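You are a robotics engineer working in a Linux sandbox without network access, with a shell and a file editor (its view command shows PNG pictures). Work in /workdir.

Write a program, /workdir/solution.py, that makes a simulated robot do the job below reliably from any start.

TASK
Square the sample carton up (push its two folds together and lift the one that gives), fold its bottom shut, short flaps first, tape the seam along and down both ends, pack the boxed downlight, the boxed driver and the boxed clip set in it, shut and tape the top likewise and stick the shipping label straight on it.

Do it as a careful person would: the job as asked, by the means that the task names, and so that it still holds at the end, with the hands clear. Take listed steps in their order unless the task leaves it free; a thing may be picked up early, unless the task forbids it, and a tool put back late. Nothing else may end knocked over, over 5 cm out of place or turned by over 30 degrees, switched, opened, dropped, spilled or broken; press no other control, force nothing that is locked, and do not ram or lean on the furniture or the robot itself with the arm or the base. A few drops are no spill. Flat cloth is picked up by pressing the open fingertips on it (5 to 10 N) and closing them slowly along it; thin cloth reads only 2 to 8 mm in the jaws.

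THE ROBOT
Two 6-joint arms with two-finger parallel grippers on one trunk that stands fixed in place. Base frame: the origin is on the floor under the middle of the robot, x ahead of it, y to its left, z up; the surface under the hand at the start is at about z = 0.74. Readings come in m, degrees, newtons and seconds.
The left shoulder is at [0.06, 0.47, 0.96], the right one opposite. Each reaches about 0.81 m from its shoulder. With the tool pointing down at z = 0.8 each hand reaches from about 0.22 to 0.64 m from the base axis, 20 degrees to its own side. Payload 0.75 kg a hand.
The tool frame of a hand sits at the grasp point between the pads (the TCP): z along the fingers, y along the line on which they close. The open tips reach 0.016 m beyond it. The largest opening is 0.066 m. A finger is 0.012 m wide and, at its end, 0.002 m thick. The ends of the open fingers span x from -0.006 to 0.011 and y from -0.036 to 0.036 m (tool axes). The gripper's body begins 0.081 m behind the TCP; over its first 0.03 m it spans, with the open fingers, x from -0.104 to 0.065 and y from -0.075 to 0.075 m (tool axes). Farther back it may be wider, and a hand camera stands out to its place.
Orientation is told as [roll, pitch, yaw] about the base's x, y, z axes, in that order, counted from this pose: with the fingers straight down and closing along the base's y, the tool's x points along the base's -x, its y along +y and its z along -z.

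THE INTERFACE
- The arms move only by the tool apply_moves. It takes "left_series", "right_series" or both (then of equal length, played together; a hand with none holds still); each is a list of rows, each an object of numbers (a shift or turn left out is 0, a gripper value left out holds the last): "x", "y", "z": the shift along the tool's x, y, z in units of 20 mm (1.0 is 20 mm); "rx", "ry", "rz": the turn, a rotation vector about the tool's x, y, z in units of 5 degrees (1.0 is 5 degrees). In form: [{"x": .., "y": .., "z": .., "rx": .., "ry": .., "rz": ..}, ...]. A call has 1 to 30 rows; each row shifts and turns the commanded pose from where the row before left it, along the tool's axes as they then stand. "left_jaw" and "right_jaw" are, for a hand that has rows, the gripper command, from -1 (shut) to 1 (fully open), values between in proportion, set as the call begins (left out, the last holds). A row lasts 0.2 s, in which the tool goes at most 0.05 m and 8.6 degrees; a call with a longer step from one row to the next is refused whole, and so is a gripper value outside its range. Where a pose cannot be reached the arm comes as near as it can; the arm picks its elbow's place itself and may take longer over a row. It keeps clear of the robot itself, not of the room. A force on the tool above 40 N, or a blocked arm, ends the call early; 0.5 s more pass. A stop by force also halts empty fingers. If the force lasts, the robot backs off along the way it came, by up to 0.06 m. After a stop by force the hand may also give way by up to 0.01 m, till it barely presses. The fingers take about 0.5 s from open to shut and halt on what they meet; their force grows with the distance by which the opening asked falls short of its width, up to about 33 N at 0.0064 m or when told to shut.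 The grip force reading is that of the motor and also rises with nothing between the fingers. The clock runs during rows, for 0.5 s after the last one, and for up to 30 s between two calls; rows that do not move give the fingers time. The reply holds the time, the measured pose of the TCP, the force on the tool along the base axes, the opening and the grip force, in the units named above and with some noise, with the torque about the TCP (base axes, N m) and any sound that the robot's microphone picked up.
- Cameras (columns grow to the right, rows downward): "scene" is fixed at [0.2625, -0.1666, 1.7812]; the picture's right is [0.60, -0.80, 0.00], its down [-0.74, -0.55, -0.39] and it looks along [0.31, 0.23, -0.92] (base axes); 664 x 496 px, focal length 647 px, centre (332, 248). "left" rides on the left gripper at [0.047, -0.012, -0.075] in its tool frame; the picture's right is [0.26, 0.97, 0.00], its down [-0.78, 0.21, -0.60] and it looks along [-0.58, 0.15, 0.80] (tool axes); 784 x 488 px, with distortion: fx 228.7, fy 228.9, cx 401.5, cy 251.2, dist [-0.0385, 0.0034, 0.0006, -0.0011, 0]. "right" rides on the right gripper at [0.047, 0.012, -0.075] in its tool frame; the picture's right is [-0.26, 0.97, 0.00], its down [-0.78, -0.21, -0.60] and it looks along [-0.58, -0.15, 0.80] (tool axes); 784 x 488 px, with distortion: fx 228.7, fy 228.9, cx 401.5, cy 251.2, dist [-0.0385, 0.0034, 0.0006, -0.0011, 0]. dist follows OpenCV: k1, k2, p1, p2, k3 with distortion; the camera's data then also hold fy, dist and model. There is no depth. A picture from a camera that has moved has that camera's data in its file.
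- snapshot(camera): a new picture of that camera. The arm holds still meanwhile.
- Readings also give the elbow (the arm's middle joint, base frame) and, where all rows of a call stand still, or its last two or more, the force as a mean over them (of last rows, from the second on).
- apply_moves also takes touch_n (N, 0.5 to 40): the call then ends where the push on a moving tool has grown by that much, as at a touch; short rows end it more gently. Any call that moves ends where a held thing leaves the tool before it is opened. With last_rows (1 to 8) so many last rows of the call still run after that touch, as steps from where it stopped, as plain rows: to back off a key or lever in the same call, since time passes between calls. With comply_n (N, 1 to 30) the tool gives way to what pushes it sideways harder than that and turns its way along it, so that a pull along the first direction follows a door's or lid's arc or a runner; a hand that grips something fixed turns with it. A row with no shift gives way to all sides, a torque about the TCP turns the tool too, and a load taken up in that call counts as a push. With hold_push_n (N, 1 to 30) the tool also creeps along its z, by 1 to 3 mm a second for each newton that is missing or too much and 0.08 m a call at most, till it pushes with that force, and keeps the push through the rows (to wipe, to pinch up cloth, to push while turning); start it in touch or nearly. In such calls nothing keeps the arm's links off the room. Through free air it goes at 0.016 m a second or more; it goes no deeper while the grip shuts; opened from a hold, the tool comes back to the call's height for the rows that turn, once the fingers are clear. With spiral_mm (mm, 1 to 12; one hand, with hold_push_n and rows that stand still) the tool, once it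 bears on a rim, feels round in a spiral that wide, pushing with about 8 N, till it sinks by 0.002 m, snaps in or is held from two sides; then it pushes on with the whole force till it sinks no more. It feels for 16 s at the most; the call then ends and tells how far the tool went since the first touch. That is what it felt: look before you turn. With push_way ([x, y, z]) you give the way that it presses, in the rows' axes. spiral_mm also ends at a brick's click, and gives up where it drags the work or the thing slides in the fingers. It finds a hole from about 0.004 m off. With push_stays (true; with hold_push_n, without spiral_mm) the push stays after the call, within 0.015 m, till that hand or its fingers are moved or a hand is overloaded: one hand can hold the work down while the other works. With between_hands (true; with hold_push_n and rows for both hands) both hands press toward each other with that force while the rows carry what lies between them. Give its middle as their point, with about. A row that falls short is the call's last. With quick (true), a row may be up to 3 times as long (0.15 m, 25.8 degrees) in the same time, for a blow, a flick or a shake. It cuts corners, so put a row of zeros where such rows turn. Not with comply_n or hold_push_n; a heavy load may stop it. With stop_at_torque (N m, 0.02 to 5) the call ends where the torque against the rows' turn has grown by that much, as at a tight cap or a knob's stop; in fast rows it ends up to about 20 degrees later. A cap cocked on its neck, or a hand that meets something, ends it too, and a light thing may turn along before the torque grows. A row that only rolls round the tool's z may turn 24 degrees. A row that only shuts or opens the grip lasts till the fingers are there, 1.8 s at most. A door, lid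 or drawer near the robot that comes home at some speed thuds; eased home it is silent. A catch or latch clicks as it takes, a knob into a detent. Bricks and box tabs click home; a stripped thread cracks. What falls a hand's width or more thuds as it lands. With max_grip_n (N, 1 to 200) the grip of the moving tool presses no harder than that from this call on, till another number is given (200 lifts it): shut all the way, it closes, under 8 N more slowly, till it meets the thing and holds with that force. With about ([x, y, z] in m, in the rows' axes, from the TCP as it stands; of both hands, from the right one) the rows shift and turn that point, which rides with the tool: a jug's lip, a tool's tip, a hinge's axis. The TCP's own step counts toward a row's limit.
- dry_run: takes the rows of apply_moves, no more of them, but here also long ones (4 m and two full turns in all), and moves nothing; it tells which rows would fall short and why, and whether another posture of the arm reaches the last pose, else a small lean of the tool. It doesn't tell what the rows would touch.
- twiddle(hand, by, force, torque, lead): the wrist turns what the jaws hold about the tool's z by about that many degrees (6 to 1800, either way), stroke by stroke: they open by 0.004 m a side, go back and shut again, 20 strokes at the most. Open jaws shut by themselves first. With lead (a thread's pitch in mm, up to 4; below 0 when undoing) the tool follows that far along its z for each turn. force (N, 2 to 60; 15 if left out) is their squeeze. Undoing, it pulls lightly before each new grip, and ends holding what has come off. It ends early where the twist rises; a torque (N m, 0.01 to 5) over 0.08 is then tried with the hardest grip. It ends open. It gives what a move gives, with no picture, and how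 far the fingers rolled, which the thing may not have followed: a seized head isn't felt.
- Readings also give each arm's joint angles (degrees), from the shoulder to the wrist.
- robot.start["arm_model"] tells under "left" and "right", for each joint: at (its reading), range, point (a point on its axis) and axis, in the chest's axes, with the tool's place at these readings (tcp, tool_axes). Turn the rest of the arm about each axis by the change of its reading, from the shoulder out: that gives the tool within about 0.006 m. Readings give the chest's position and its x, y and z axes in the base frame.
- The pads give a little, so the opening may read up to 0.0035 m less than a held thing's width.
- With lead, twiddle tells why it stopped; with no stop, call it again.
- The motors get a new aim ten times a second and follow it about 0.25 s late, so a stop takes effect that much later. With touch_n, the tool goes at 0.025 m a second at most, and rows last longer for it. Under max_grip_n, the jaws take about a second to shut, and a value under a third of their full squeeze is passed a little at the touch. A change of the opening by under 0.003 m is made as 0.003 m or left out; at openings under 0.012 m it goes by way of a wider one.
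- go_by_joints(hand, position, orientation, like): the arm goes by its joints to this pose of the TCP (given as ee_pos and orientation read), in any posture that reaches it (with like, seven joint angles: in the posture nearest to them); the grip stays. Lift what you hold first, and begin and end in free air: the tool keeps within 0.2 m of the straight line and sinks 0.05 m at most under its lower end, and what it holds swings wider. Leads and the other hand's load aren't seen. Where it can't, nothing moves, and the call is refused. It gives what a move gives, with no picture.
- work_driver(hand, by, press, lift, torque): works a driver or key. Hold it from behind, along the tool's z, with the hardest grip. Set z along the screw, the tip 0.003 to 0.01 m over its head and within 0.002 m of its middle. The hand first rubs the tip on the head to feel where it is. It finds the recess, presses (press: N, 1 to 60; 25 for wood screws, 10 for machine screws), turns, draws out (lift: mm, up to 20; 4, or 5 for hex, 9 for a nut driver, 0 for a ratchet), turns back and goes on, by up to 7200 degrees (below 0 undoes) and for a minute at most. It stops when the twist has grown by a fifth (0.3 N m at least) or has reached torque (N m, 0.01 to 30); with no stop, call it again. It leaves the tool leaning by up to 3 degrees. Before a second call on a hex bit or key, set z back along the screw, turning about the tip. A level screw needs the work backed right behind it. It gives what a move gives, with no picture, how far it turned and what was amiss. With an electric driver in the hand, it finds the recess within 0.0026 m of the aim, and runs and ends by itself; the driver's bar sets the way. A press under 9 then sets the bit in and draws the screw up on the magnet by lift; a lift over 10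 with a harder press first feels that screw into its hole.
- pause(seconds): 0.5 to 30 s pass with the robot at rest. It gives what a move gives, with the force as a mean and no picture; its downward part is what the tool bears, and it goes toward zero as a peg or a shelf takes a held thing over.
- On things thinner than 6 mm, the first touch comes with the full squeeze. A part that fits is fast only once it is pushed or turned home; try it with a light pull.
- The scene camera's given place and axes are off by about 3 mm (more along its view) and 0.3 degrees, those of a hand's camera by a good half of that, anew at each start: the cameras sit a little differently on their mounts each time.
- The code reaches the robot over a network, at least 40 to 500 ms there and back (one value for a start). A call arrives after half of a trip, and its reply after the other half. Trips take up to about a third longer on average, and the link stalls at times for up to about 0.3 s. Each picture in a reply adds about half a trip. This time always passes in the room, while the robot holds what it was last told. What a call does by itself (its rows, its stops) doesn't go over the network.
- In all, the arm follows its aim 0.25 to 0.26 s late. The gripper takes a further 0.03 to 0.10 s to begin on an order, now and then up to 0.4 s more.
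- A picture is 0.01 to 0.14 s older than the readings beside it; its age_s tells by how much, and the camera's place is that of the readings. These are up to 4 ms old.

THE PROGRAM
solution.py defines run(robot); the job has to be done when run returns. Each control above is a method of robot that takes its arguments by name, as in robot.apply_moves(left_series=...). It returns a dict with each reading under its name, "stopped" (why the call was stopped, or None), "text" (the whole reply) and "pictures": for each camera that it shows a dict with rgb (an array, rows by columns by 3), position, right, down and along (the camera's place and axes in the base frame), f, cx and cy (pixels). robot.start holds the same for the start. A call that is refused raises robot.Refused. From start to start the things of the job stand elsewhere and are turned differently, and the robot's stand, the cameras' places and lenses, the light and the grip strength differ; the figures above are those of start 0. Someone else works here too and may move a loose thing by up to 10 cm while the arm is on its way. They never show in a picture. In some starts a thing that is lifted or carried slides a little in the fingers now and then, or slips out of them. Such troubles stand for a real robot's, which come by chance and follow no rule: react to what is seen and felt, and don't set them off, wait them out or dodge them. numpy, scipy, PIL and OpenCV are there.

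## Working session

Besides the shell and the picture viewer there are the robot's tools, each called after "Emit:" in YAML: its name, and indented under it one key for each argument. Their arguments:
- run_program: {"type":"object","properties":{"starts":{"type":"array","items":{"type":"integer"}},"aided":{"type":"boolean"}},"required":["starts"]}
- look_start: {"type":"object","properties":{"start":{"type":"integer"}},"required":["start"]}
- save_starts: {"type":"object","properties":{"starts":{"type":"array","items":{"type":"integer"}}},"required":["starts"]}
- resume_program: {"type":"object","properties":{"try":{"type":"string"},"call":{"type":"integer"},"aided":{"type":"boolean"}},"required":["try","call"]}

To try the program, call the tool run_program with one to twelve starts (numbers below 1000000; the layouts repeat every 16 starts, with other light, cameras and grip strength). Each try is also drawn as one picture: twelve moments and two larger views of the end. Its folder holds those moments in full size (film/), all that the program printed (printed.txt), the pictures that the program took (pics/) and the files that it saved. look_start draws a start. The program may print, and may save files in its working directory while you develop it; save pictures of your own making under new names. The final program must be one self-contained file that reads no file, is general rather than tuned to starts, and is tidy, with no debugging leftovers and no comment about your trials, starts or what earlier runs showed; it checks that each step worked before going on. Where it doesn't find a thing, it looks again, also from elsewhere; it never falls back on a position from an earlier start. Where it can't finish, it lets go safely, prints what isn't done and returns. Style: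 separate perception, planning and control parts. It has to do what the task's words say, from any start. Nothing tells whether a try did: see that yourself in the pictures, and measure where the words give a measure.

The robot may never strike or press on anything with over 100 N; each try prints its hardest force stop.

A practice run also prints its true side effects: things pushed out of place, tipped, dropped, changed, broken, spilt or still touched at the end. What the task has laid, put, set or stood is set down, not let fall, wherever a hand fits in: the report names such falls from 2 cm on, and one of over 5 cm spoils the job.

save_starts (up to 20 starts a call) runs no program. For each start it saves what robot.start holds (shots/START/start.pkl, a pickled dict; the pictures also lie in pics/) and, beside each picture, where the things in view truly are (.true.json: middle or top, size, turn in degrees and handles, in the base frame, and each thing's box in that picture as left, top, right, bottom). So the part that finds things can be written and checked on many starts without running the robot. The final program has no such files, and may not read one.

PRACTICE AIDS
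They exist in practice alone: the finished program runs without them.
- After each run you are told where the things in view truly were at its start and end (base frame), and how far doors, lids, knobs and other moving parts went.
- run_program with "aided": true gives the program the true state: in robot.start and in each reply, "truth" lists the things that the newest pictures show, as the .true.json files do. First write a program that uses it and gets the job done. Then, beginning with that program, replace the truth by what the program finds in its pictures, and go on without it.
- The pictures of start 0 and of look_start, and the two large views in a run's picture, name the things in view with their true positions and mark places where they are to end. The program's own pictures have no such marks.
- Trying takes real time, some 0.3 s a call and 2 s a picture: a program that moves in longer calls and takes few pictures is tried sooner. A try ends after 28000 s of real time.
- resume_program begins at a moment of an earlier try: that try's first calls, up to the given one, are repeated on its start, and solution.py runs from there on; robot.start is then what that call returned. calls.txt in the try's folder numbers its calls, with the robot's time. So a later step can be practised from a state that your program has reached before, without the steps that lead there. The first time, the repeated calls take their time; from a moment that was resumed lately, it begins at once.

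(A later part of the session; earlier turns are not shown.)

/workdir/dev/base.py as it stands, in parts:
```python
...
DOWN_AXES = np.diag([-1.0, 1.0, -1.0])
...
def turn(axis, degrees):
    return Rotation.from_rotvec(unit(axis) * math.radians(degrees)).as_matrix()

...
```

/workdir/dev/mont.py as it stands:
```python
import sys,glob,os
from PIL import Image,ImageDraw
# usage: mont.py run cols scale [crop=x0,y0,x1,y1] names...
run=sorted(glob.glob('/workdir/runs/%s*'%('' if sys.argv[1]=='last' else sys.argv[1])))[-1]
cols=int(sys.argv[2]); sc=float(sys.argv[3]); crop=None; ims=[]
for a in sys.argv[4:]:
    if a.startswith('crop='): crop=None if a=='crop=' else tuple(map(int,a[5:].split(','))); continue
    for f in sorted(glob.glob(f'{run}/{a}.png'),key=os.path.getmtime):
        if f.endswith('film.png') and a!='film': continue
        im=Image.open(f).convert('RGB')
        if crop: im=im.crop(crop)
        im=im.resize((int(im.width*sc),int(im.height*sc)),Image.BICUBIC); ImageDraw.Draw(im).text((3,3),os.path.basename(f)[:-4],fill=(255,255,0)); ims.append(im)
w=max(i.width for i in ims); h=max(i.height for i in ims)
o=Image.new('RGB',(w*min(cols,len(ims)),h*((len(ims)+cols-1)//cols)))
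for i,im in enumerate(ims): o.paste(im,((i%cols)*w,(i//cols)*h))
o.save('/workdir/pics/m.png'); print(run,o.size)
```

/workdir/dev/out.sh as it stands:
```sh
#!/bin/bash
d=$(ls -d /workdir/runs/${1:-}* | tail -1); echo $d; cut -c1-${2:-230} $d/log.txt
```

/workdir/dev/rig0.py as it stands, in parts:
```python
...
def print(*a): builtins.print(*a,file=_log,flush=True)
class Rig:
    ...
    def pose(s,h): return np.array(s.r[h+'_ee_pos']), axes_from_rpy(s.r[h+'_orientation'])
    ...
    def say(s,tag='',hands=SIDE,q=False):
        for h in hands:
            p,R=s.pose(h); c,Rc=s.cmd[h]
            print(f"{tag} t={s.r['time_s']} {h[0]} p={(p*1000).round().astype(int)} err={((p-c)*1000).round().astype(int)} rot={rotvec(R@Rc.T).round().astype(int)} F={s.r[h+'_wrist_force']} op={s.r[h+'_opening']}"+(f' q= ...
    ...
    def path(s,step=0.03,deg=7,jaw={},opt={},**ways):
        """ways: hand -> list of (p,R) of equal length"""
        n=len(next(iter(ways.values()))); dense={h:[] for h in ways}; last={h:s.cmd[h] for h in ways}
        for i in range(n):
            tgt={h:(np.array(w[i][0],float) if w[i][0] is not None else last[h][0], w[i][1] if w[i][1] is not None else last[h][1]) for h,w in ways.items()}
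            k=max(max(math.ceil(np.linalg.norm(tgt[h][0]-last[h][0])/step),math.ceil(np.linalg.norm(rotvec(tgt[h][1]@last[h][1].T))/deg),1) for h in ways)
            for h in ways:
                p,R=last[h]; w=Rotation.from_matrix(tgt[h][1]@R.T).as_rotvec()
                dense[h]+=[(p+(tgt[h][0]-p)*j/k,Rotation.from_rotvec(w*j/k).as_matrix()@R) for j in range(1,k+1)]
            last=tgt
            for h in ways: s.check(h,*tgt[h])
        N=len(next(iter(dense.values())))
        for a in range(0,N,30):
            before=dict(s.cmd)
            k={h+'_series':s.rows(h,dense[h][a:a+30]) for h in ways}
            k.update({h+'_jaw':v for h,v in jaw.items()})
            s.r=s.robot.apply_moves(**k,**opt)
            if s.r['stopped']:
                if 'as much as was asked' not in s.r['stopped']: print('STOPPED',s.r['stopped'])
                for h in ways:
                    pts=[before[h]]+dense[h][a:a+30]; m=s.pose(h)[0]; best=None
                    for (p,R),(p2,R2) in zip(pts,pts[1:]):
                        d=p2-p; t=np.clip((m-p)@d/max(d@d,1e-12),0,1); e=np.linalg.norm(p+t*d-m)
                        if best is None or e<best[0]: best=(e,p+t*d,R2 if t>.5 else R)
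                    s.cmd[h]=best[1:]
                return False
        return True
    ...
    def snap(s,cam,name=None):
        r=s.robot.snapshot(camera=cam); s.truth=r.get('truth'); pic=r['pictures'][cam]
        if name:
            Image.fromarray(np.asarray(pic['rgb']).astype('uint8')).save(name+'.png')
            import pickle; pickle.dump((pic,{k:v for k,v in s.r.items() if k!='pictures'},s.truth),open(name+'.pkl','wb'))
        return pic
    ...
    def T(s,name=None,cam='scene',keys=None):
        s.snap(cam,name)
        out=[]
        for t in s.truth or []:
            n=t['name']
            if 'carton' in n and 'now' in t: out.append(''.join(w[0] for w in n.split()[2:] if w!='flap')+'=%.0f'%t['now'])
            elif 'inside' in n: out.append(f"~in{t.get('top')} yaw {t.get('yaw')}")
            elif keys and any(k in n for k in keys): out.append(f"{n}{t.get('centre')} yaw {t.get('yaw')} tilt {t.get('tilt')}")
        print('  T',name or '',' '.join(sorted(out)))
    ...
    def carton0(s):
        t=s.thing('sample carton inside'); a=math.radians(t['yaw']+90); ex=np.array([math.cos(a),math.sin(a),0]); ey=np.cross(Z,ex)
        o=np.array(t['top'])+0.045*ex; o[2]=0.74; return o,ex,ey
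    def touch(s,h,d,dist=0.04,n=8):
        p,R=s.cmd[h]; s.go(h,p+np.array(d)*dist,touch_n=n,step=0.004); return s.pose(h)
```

```bash
cd /workdir; dev/out.sh; python3 dev/mont.py last 5 0.7 crop=200,100,664,450 b c d e top75 top95 rel95 free top120 rel120
```

```text
/workdir/runs/010_start11
[0.00158718 0.13830423 0.00141113] [ 0.00236162 -0.30527662  0.00403161]
b t=11.6 l p=[410 131 759] err=[7 6 4] rot=[0 0 1] F=[-3.7, 9.8, 8.3] op=0.0 
b t=11.6 r p=[ 330 -246  776] err=[  4 -10  -3] rot=[ 0  0 -2] F=[-5.6, -12.7, 3.2] op=0.0661 
  T b bb=0 bt=0 bw=178 fb=0 ft=0 lb=0 lt=0 lw=2 ~in[0.337, 0.018, 0.828] yaw -102.0
c t=15.1 l p=[420 139 757] err=[17 14  3] rot=[ 0 -1  2] F=[0.0, 11.3, 6.4] op=0.0 
c t=15.1 r p=[ 332 -238  837] err=[  3 -16 -13] rot=[-1  1 -2] F=[-3.0, -13.2, -2.2] op=0.0661 
  T c bb=0 bt=0 bw=178 fb=0 ft=0 lb=0 lt=0 lw=2 ~in[0.348, 0.038, 0.846] yaw -103.0
d t=18.1 l p=[409 126 756] err=[ 6 -2  4] rot=[ 0 -1  0] F=[1.2, 0.3, 0.8] op=0.0 
d t=18.1 r p=[ 338 -188  868] err=[ 1 -3 -2] rot=[ 0  0 -1] F=[-3.3, -3.9, 0.3] op=0.0661 
  T d bb=0 bt=0 bw=178 fb=0 ft=0 lb=0 lt=0 lw=2 ~in[0.344, 0.047, 0.867] yaw -102.0
e t=20.3 l p=[414 136 754] err=[9 1 3] rot=[ 0 -1  1] F=[2.1, 2.3, 3.2] op=0.0 
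e t=20.3 r p=[ 349 -172  875] err=[  7 -12  -1] rot=[ 0  0 -1] F=[-5.8, -13.7, 5.2] op=0.0661 
  T e bb=0 bt=0 bw=178 fb=0 ft=0 lb=0 lt=0 lw=2 ~in[0.351, 0.061, 0.87] yaw -101.0
top75 t=23.2 l p=[421 148 754] err=[16 12  2] rot=[0 0 2] F=[1.2, 11.8, 6.8] op=0.0 
top75 t=23.2 r p=[ 376 -151  904] err=[ 24 -33   3] rot=[-1 -1 -3] F=[-9.3, -31.3, 14.0] op=0.0661 
  T top75 bb=0 bt=0 bw=178 fb=0 ft=0 lb=0 lt=0 lw=2 ~in[0.362, 0.08, 0.875] yaw -99.0
  T rel75 bb=0 bt=0 bw=178 fb=0 ft=0 lb=0 lt=0 lw=2 ~in[0.351, 0.05, 0.864] yaw -103.0
STOPPED stopped in row 23 (right hand): the force on the tool passed its limit at 45 N (the readings are from after the stop); the commanded pose is now the measured one
top95 t=33.7 l p=[425 153 753] err=[20 17  1] rot=[ 0 -1  3] F=[-0.2, 1.1, 2.4] op=0.0 
top95 t=33.7 r p=[ 373 -116  924] err=[19 -9 20] rot=[ 1 -2 -2] F=[1.7, -2.0, 4.7] op=0.0661 
  T top95 bb=0 bt=0 bw=149 fb=0 ft=0 lb=0 lt=0 lw=31 rb=-0 rt=-0 ~in[0.366, 0.068, 0.866] yaw -100.0
  T rel95 bb=0 bt=0 bw=163 fb=0 ft=0 lb=0 lt=0 lw=17 ~in[0.362, 0.051, 0.85] yaw -101.0
  T rel bb=0 bt=0 bw=163 fb=0 ft=0 lb=0 lt=0 lw=17 ~in[0.362, 0.05, 0.85] yaw -101.0
  T free bb=0 bt=0 bw=167 fb=0 ft=-0 lb=0 lt=0 lw=13 rb=-0 rt=-0 ~in[0.377, 0.151, 0.869] yaw -99.0
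top120 t=62.8 l p=[444 279 849] err=[12 16 -2] rot=[0 0 2] F=[4.6, -1.2, -3.1] op=0.0 
top120 t=62.8 r p=[394 -32 904] err=[ 22 -13  20] rot=[ 1 -2 -2] F=[-3.3, -6.1, 0.5] op=0.0661 
  T top120 bb=0 bt=0 bw=164 fb=0 ft=-0 lb=0 lt=0 lw=16 rb=-0 ~in[0.384, 0.184, 0.868] yaw -100.0
  T rel120 bb=0 bt=0 bw=177 fb=0 ft=-0 lb=0 lt=0 lw=3 ~in[0.375, 0.143, 0.828] yaw -101.0
  T rel bb=0 bt=0 bw=177 fb=0 ft=-0 lb=0 lt=0 lw=3 ~in[0.375, 0.143, 0.828] yaw -101.0
/workdir/runs/010_start11 (1620, 488)
```

View /workdir/pics/m.png

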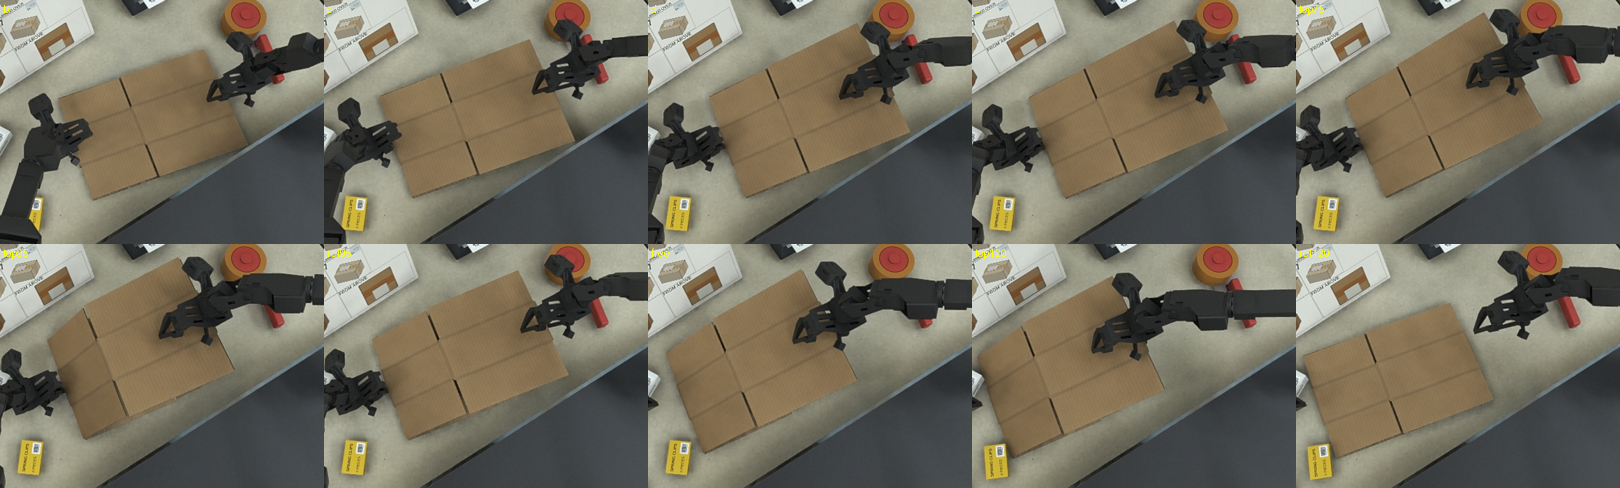

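```bash
cd /workdir; sed -i "s/+'=%.0f'%t\['now'\])/+'=%.1f'%t['now'])/" dev/rig0.py; python3 - <<'E'
s=open('/workdir/dev/rig0.py').read()
s=s.replace("if 'carton' in n and 'now' in t: out","if 'carton' in n and 'now' in t and abs(t['now'])>0.6: out")
s=s.replace("""                    s.cmd[h]=best[1:]
""","""                    s.cmd[h]=s.pose(h) if 'now the measured' in s.r['stopped'] else best[1:]
""")
open('/workdir/dev/rig0.py','w').write(s)
E
cat > solution.py <<'E'
import sys; sys.path.insert(0,'/workdir/dev')
from rig0 import *
sind=lambda a:math.sin(math.radians(a)); cosd=lambda a:math.cos(math.radians(a))
def run(robot):
    g=Rig(robot); D=DOWN_AXES
    o,ex,ey=g.carton0(); F=np.column_stack([ex,ey,Z])
    tip=np.array([0,0,0.015])
    def P(y,z,t,tip=tip): R=F@turn(X,t)@D; return (o+ey*y+Z*z-R@tip,R)
    tz=lambda h,tip=tip:(g.pose(h)[0]+g.pose(h)[1]@tip-o)@F
    tl,tr=-44,3
    g.path(jaw={'left':-1,'right':-1},left=[P(0.135,0.15,tl),P(0.135,0.025,tl)],right=[P(-0.31,0.15,tr),P(-0.31,0.025,tr)])
    g.touch('left',-Z); zl=tz('left')[2]
    g.touch('right',-Z); zr=tz('right')[2]; print(tz('left'),tz('right'))
    g.path(step=0.004,left=[P(0.135,zl+0.006,tl),P(0.122,zl,tl),P(0.118,zl-0.003,tl)],right=[P(-0.308,zr+0.010,tr),P(-0.295,zr+0.003,tr),P(-0.285,zr+0.003,tr)]); g.say('b'); g.T('b')
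    g.snap('left','l'); g.snap('right','r')
    for y,z in ((-0.278,0.005),(-0.274,0.02),(-0.271,0.04),(-0.265,0.06),(-0.258,0.07),(-0.25,0.08),(-0.24,0.09),(-0.23,0.1),(-0.22,0.11),(-0.2,0.13)):
        g.path(step=0.004,right=[P(y,z,tr)]*3); g.say('y%.3f'%y,['right']); g.T('y%d'%(-y*1000))
        if max(t['now'] for t in g.truth if t['name'][-9:]=='left wall')>25: break
    print(tz('left'),tz('right'))
E
```

```text
(no output)
```

Emit:
run_program:
  starts: [11]
  aided: true

```text
start 11: the program ran to its end; ended at 31 s after 25 calls; force stops 0; side effects: order right is still touched; order is still touched; order back is still touched; picture: runs/011_start11/film.png
truly, at the start (base frame, m): sample carton middle [0.378, 0.009, 0.742], turned -102.0 degrees; boxed downlight middle [0.495, 0.324, 0.761], turned -60.0 degrees; sample carton inside top [0.334, 0.018, 0.828], turned -102.0 degrees; boxed driver middle [0.305, 0.422, 0.756], turned 6.0 degrees; boxed clip set middle [0.321, 0.292, 0.755], turned -37.0 degrees; shipping label middle [0.66, -0.255, 0.815], turned -91.0 degrees; sample carton back wall middle [0.343, -0.158, 0.752], turned to 178.0 degrees (shut 90.0, open 0.0); sample carton back bottom flap middle [0.251, -0.138, 0.752], turned to 0.0 degrees (shut 90.0, open 0.0); sample carton left wall middle [0.385, 0.043, 0.749], turned to 2.0 degrees (shut 90.0, open 0.0); sample carton back top flap middle [0.434, -0.177, 0.752], turned to 0.0 degrees (shut 90.0, open 0.0); sample carton front bottom flap middle [0.286, 0.028, 0.742], turned to 0.0 degrees (shut 90.0, open 0.0); sample carton left bottom flap middle [0.297, 0.062, 0.749], turned to 0.0 degrees (shut 90.0, open 0.0); sample carton front top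 flap middle [0.469, -0.011, 0.742], turned to 0.0 degrees (shut 90.0, open 0.0); sample carton left top flap middle [0.473, 0.024, 0.749], turned to 0.0 degrees (shut 90.0, open 0.0); leaflet middle [0.727, 0.136, 0.873], turned -86.0 degrees; red tape gun middle [0.428, -0.428, 0.769], turned -16.0 degrees
truly, at the end (base frame, m): sample carton middle [0.388, 0.022, 0.745], turned -101.0 degrees; boxed downlight middle [0.495, 0.324, 0.761], turned -60.0 degrees; sample carton inside top [0.344, 0.027, 0.832], turned -101.0 degrees; boxed driver middle [0.305, 0.422, 0.756], turned 6.0 degrees; boxed clip set middle [0.321, 0.292, 0.755], turned -37.0 degrees; shipping label middle [0.66, -0.255, 0.815], turned -91.0 degrees; sample carton left wall middle [0.398, 0.074, 0.803], turned to 38.5 degrees (shut 90.0, open 0.0); sample carton right wall middle [0.353, -0.164, 0.793], turned to 38.5 degrees (shut 90.0, open 0.0); sample carton back wall middle [0.363, -0.112, 0.851], turned to 141.5 degrees (shut 90.0, open 0.0); sample carton left bottom flap middle [0.31, 0.091, 0.803], turned to -0.0 degrees (shut 90.0, open 0.0); sample carton left top flap middle [0.486, 0.057, 0.803], turned to -0.1 degrees (shut 90.0, open 0.0); sample carton right bottom flap middle [0.264, -0.147, 0.793], turned to -0.0 degrees (shut 90.0, open 0.0); sample carton back bottom flap middle [0.27, -0.094, 0.851], turned to -0.0 degrees (shut 90.0, open 0.0); sample carton back top flap middle [0.455, -0.13, 0.851], turned to -0.1 degrees (shut 90.0, open 0.0); sample carton front bottom flap middle [0.296, 0.039, 0.745], turned to 0.2 degrees (shut 90.0, open 0.0); sample carton front top flap middle [0.48, 0.004, 0.746], turned to 1.2 degrees (shut 90.0, open 0.0)
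truly, parts that move: sample carton back wall turns from 90 (shut) to 0 (open) degrees: 178 at the start, 141.5 to 178 on the way, 141.5 at the end; sample carton back bottom flap turns from 90 (shut) to 0 (open) degrees: 0 at the start, 0 to 0 on the way, -0 at the end; sample carton left wall turns from 90 (shut) to 0 (open) degrees: 2 at the start, 2 to 38.5 on the way, 38.5 at the end; sample carton back top flap turns from 90 (shut) to 0 (open) degrees: 0 at the start, -0.1 to 0 on the way, -0.1 at the end; sample carton front bottom flap turns from 90 (shut) to 0 (open) degrees: 0 at the start, 0 to 0.2 on the way, 0.2 at the end; sample carton left bottom flap turns from 90 (shut) to 0 (open) degrees: 0 at the start, 0 to 0 on the way, -0 at the end; sample carton front top flap turns from 90 (shut) to 0 (open) degrees: 0 at the start, 0 to 1.2 on the way, 1.2 at the end; sample carton left top flap turns from 90 (shut) to 0 (open) degrees: 0 at the start, -0.1 to 0 on the way, -0.1 at the end
```

```bash
cd /workdir; dev/out.sh
```

```text
/workdir/runs/011_start11
[-0.00144295  0.13344031  0.00236476] [ 0.00383489 -0.30221974  0.00114174]
b t=11.0 l p=[406 141 753] err=[1 6 3] rot=[0 0 0] F=[-3.3, 7.0, 4.9] op=0.0 
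b t=11.0 r p=[ 319 -277  759] err=[ 0 -6  0] rot=[ 0  0 -1] F=[-5.5, -9.8, 3.9] op=0.0 
  T b bw=178.0 lw=2.0 ~in[0.335, 0.02, 0.831] yaw -102.0
y-0.278 t=13.3 r p=[ 320 -276  758] err=[  0 -11  -2] rot=[ 0  1 -1] F=[-5.7, -13.0, 5.3] op=0.0 
  T y278 bw=178.0 lw=2.0 ~in[0.336, 0.021, 0.832] yaw -102.0
y-0.274 t=15.3 r p=[ 318 -275  764] err=[ -3 -14 -11] rot=[-1  2 -1] F=[-2.4, -10.4, -4.5] op=0.0 
  T y274 bw=178.0 lw=2.0 ~in[0.337, 0.023, 0.834] yaw -102.0
y-0.271 t=17.8 r p=[ 318 -274  783] err=[ -3 -17 -12] rot=[-2  2 -1] F=[-2.0, -12.4, -4.1] op=0.0 
  T y271 bw=178.0 lw=2.0 ~in[0.338, 0.027, 0.839] yaw -102.0
y-0.265 t=20.2 r p=[ 321 -273  802] err=[ -2 -21 -13] rot=[-2  2 -1] F=[-4.1, -15.1, -3.3] op=0.0 
  T y265 bw=178.0 lw=2.0 ~in[0.34, 0.031, 0.845] yaw -102.0
y-0.258 t=22.2 r p=[ 323 -271  810] err=[ -1 -26 -15] rot=[-3  2 -2] F=[-3.3, -18.6, -2.6] op=0.0 
  T y258 bw=178.0 lw=2.0 ~in[0.341, 0.034, 0.847] yaw -102.0
y-0.250 t=24.3 r p=[ 326 -268  819] err=[  0 -32 -16] rot=[-3  2 -2] F=[-4.4, -21.0, -0.6] op=0.0 
  T y250 bw=178.0 lw=2.0 ~in[0.343, 0.037, 0.849] yaw -102.0
y-0.240 t=26.3 r p=[ 331 -266  828] err=[  3 -39 -17] rot=[-4  3 -2] F=[-6.0, -26.6, -0.2] op=0.0 
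  T y240 bw=178.0 lw=2.0 ~in[0.347, 0.041, 0.852] yaw -101.0
y-0.230 t=28.5 r p=[ 336 -263  837] err=[  6 -46 -18] rot=[-5  2 -3] F=[-6.3, -30.7, 1.2] op=0.0 
  T y230 bw=178.0 lw=2.0 ~in[0.35, 0.044, 0.854] yaw -101.0
y-0.220 t=30.5 r p=[ 340 -237  859] err=[  8 -30  -6] rot=[-3  1 -2] F=[-8.4, -22.9, 11.2] op=0.0 
  T y220 bw=141.6 ft=1.2 lw=38.4 ~in[0.344, 0.027, 0.832] yaw -101.0
[0.00484312 0.13447295 0.00210992] [ 0.01376941 -0.24805081  0.10430009]
```

```bash
cd /workdir
python3 -c "
from PIL import Image
im=Image.new('RGB',(1500,900))
def c(n,b,pos,sz): im.paste(Image.open(n).crop(b).resize(sz,Image.BICUBIC),pos)
c('runs/003_start0/gun2.png',(0,0,400,180),(0,0),(1000,450))
c('runs/002_start0/pics/013_right.png',(560,0,680,230),(1000,0),(235,450))
c('runs/011_start11/l.png',(200,100,600,280),(0,450),(750,337))
c('runs/011_start11/r.png',(250,50,600,350),(750,450),(525,450))
im.save('/workdir/pics/m.png')"
```

```text
(no output)
```

View /workdir/pics/m.png

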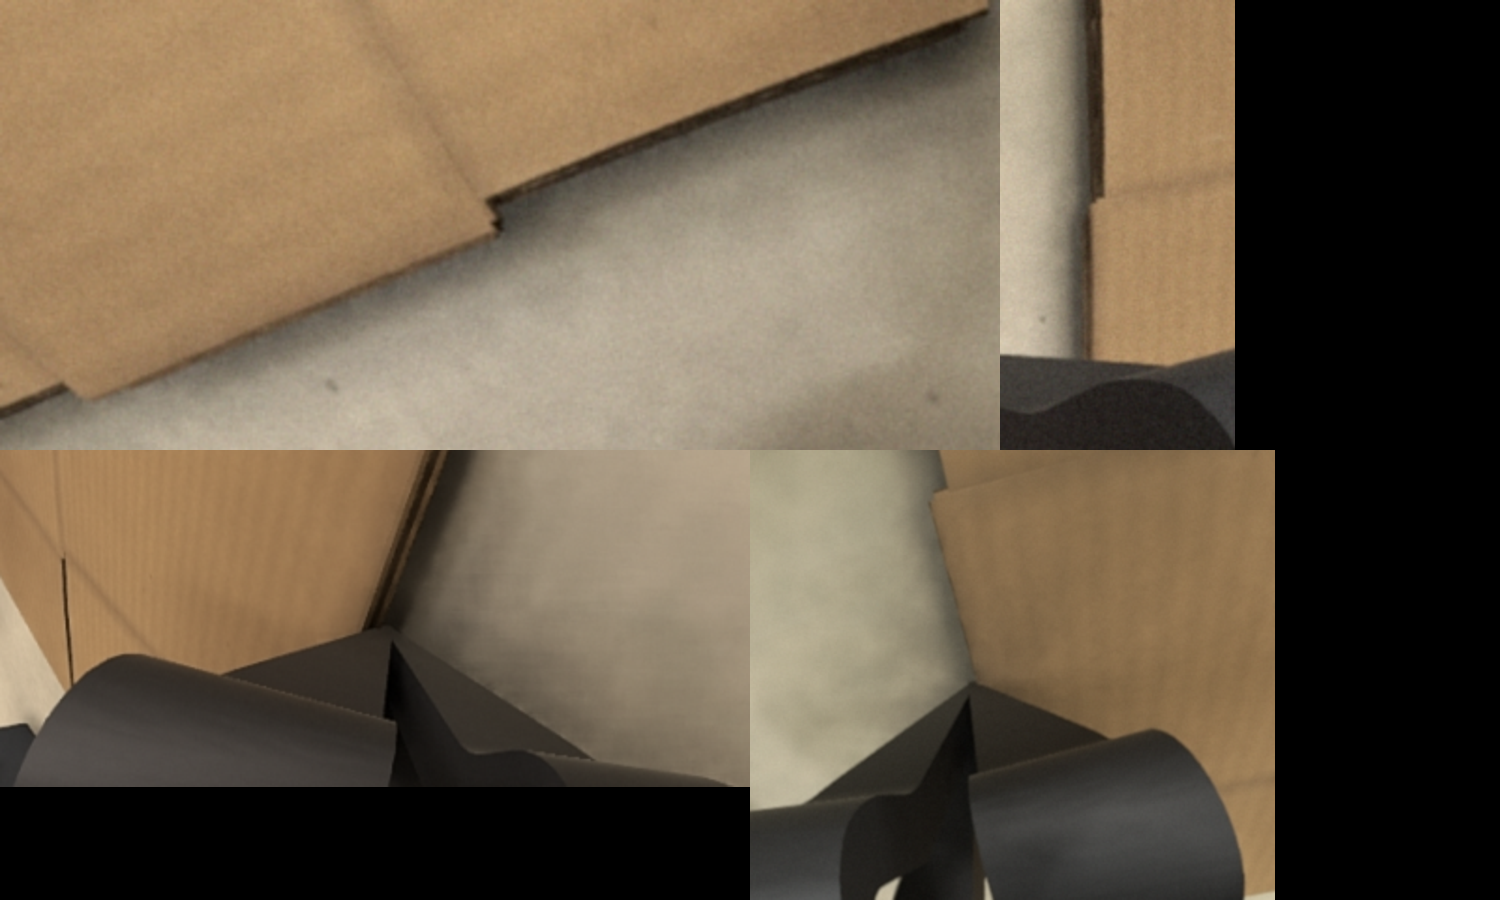

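```bash
cd /workdir; ls; cat dev/base.py; cat dev/rig0.py; cat solution.py
```

```text
dev
pics
runs
shots
show_true.py
solution.py
start0
import math
import numpy as np
from scipy.spatial.transform import Rotation

SIDE = {"left": 1.0, "right": -1.0}
DOWN_AXES = np.diag([-1.0, 1.0, -1.0])
X, Y, Z = np.eye(3)

def unit(v):
    v = np.asarray(v, float)
    return v / np.linalg.norm(v)

def turn(axis, degrees):
    return Rotation.from_rotvec(unit(axis) * math.radians(degrees)).as_matrix()

def rotvec(matrix):
    return Rotation.from_matrix(matrix).as_rotvec(degrees=True)

def axes_from_rpy(rpy):
    return Rotation.from_euler("xyz", rpy, degrees=True).as_matrix() @ DOWN_AXES

def rpy_from_axes(axes):
    import warnings
    with warnings.catch_warnings():
        warnings.simplefilter("ignore")
        return Rotation.from_matrix(axes @ DOWN_AXES).as_euler("xyz", degrees=True)

def tool_axes(z, x=None, y=None):
    z = unit(z)
    if x is not None:
        y = unit(np.cross(z, x))
        return np.column_stack([np.cross(y, z), y, z])
    x = unit(np.cross(y, z))
    return np.column_stack([x, np.cross(z, x), z])

def wrap(a):
    return (a + 180.0) % 360.0 - 180.0

LIMITS = np.array([[-175, 175], [-104, 70], [2, 178], [-175, 175], [-105, 126], [-175, 175]], float)
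UPPER = math.hypot(0.0595, 0.3); BEND = math.degrees(math.atan2(0.0595, 0.3)); FORE = 0.3; HAND = 0.2

def shoulder(hand):
    return np.array([0.06, 0.47 * SIDE[hand], 0.96])

def fk(hand, q):
    s = SIDE[hand]
    a = turn(Z, -s * q[0]) @ turn(Y, q[1])
    elbow = shoulder(hand) + a @ np.array([0.0595, 0, 0.3])
    b = a @ turn(Y, q[2])
    wrist = elbow + b @ Z * FORE
    c = b @ turn(Z, -s * q[3]) @ turn(Y, q[4]) @ turn(Z, -s * q[5])
    return wrist + c @ Z * HAND, c, elbow, wrist

def ik(hand, p, R):
    """all joint sets (both wrist branches), limits not applied"""
    s = SIDE[hand]
    w = p - R[:, 2] * HAND - shoulder(hand)
    d = np.linalg.norm(w)
    if d > UPPER + FORE - 1e-4 or d < 0.05:
        return []
    yaw = math.degrees(math.atan2(w[1], w[0]))
    lean = math.degrees(math.atan2(math.hypot(w[0], w[1]), w[2]))
    a = math.degrees(math.acos((UPPER**2 + d*d - FORE**2) / (2 * UPPER * d)))
    e = 180 - math.degrees(math.acos((UPPER**2 + FORE**2 - d*d) / (2 * UPPER * FORE)))
    q1, q2 = lean - a - BEND, e + BEND
    m = (turn(Z, yaw) @ turn(Y, q1 + q2)).T @ R
    b = math.degrees(math.acos(max(-1, min(1, m[2, 2]))))
    u = math.degrees(math.atan2(m[1, 2], m[0, 2])); v = math.degrees(math.atan2(m[2, 1], -m[2, 0]))
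    return [np.array([-s*yaw, q1, q2, wrap(-s*u), b, wrap(-s*v)]),
            np.array([-s*yaw, q1, q2, wrap(-s*u+180), -b, wrap(-s*v+180)])]

def margin(q):
    return float(min((q - LIMITS[:, 0]).min(), (LIMITS[:, 1] - q).min()))
from base import *
from PIL import Image
import builtins
_log=open('log.txt','a')
def print(*a): builtins.print(*a,file=_log,flush=True)
class Rig:
    def __init__(s, robot):
        s.robot=robot; s.r=robot.start; s.truth=robot.start.get('truth')
        s.cmd={h:s.pose(h) for h in SIDE}
    def pose(s,h): return np.array(s.r[h+'_ee_pos']), axes_from_rpy(s.r[h+'_orientation'])
    def q(s,h): return np.delete(s.r[h+'_joint angles'],2)
    def say(s,tag='',hands=SIDE,q=False):
        for h in hands:
            p,R=s.pose(h); c,Rc=s.cmd[h]
            print(f"{tag} t={s.r['time_s']} {h[0]} p={(p*1000).round().astype(int)} err={((p-c)*1000).round().astype(int)} rot={rotvec(R@Rc.T).round().astype(int)} F={s.r[h+'_wrist_force']} op={s.r[h+'_opening']}"+(f' q={s.q(h).round().astype(int)}' if q else ''), [ (k,v) for k,v in s.r.items() if 'sound' in k or 'heard' in k or 'short' in k] or '')
    def joints(s,h,p,R,like=None):
        k={} if like is None else {'like':[float(v) for v in np.insert(like,2,0)]}
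        s.r=s.robot.go_by_joints(hand=h,position=[float(v) for v in p],orientation=[float(v) for v in rpy_from_axes(R)],**k)
        s.cmd[h]=(np.array(p,float),R)
    def rows(s,h,poses):
        p,R=s.cmd[h]; out=[]
        for p2,R2 in poses:
            d=R.T@(p2-p)/0.02; w=rotvec(R.T@R2)/5
            out.append(dict(zip(('x','y','z','rx','ry','rz'),map(float,(*d,*w)))))
            p,R=p2,R2
        s.cmd[h]=(p,R); return out
    def path(s,step=0.03,deg=7,jaw={},opt={},**ways):
        """ways: hand -> list of (p,R) of equal length"""
        n=len(next(iter(ways.values()))); dense={h:[] for h in ways}; last={h:s.cmd[h] for h in ways}
        for i in range(n):
            tgt={h:(np.array(w[i][0],float) if w[i][0] is not None else last[h][0], w[i][1] if w[i][1] is not None else last[h][1]) for h,w in ways.items()}
            k=max(max(math.ceil(np.linalg.norm(tgt[h][0]-last[h][0])/step),math.ceil(np.linalg.norm(rotvec(tgt[h][1]@last[h][1].T))/deg),1) for h in ways)
            for h in ways:
                p,R=last[h]; w=Rotation.from_matrix(tgt[h][1]@R.T).as_rotvec()
                dense[h]+=[(p+(tgt[h][0]-p)*j/k,Rotation.from_rotvec(w*j/k).as_matrix()@R) for j in range(1,k+1)]
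            last=tgt
            for h in ways: s.check(h,*tgt[h])
        N=len(next(iter(dense.values())))
        for a in range(0,N,30):
            before=dict(s.cmd)
            k={h+'_series':s.rows(h,dense[h][a:a+30]) for h in ways}
            k.update({h+'_jaw':v for h,v in jaw.items()})
            s.r=s.robot.apply_moves(**k,**opt)
            if s.r['stopped']:
                if 'as much as was asked' not in s.r['stopped']: print('STOPPED',s.r['stopped'])
                for h in ways:
                    pts=[before[h]]+dense[h][a:a+30]; m=s.pose(h)[0]; best=None
                    for (p,R),(p2,R2) in zip(pts,pts[1:]):
                        d=p2-p; t=np.clip((m-p)@d/max(d@d,1e-12),0,1); e=np.linalg.norm(p+t*d-m)
                        if best is None or e<best[0]: best=(e,p+t*d,R2 if t>.5 else R)
                    s.cmd[h]=s.pose(h) if 'now the measured' in s.r['stopped'] else best[1:]
                return False
        return True
    def go(s,h,p=None,R=None,jaw=None,step=0.03,deg=7,**opt):
        return s.path(step=step,deg=deg,jaw={} if jaw is None else {h:jaw},opt=opt,**{h:[(p,R)]})
    def grip(s,h,jaw,n=3,**opt):
        s.r=s.robot.apply_moves(**{h+'_series':[{}]*n,h+'_jaw':jaw},**opt)
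    def snap(s,cam,name=None):
        r=s.robot.snapshot(camera=cam); s.truth=r.get('truth'); pic=r['pictures'][cam]
        if name:
            Image.fromarray(np.asarray(pic['rgb']).astype('uint8')).save(name+'.png')
            import pickle; pickle.dump((pic,{k:v for k,v in s.r.items() if k!='pictures'},s.truth),open(name+'.pkl','wb'))
        return pic
    def show_truth(s,key='carton'):
        for t in s.truth or []:
            if key in t['name']: print('   T',t['name'].replace('sample carton ',''),t.get('centre',t.get('top')),{k:t[k] for k in ('now','yaw','tilt','axis') if k in t})
    def check(s,h,p,R):
        sols=[q for q in ik(h,np.array(p,float),R) if margin(q)>1]
        if not sols: print('UNREACHABLE',h,np.round(p,3),[q.round(0) for q in ik(h,np.array(p,float),R)])
        return bool(sols)
    def T(s,name=None,cam='scene',keys=None):
        s.snap(cam,name)
        out=[]
        for t in s.truth or []:
            n=t['name']
            if 'carton' in n and 'now' in t and abs(t['now'])>0.6: out.append(''.join(w[0] for w in n.split()[2:] if w!='flap')+'=%.1f'%t['now'])
            elif 'inside' in n: out.append(f"~in{t.get('top')} yaw {t.get('yaw')}")
            elif keys and any(k in n for k in keys): out.append(f"{n}{t.get('centre')} yaw {t.get('yaw')} tilt {t.get('tilt')}")
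        print('  T',name or '',' '.join(sorted(out)))
    def thing(s,name):
        for t in s.truth:
            if t['name']==name: return t
    def carton0(s):
        t=s.thing('sample carton inside'); a=math.radians(t['yaw']+90); ex=np.array([math.cos(a),math.sin(a),0]); ey=np.cross(Z,ex)
        o=np.array(t['top'])+0.045*ex; o[2]=0.74; return o,ex,ey
    def touch(s,h,d,dist=0.04,n=8):
        p,R=s.cmd[h]; s.go(h,p+np.array(d)*dist,touch_n=n,step=0.004); return s.pose(h)
import sys; sys.path.insert(0,'/workdir/dev')
from rig0 import *
sind=lambda a:math.sin(math.radians(a)); cosd=lambda a:math.cos(math.radians(a))
def run(robot):
    g=Rig(robot); D=DOWN_AXES
    o,ex,ey=g.carton0(); F=np.column_stack([ex,ey,Z])
    tip=np.array([0,0,0.015])
    def P(y,z,t,tip=tip): R=F@turn(X,t)@D; return (o+ey*y+Z*z-R@tip,R)
    tz=lambda h,tip=tip:(g.pose(h)[0]+g.pose(h)[1]@tip-o)@F
    tl,tr=-44,3
    g.path(jaw={'left':-1,'right':-1},left=[P(0.135,0.15,tl),P(0.135,0.025,tl)],right=[P(-0.31,0.15,tr),P(-0.31,0.025,tr)])
    g.touch('left',-Z); zl=tz('left')[2]
    g.touch('right',-Z); zr=tz('right')[2]; print(tz('left'),tz('right'))
    g.path(step=0.004,left=[P(0.135,zl+0.006,tl),P(0.122,zl,tl),P(0.118,zl-0.003,tl)],right=[P(-0.308,zr+0.010,tr),P(-0.295,zr+0.003,tr),P(-0.285,zr+0.003,tr)]); g.say('b'); g.T('b')
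    g.snap('left','l'); g.snap('right','r')
    for y,z in ((-0.278,0.005),(-0.274,0.02),(-0.271,0.04),(-0.265,0.06),(-0.258,0.07),(-0.25,0.08),(-0.24,0.09),(-0.23,0.1),(-0.22,0.11),(-0.2,0.13)):
        g.path(step=0.004,right=[P(y,z,tr)]*3); g.say('y%.3f'%y,['right']); g.T('y%d'%(-y*1000))
        if max(t['now'] for t in g.truth if t['name'][-9:]=='left wall')>25: break
    print(tz('left'),tz('right'))
```

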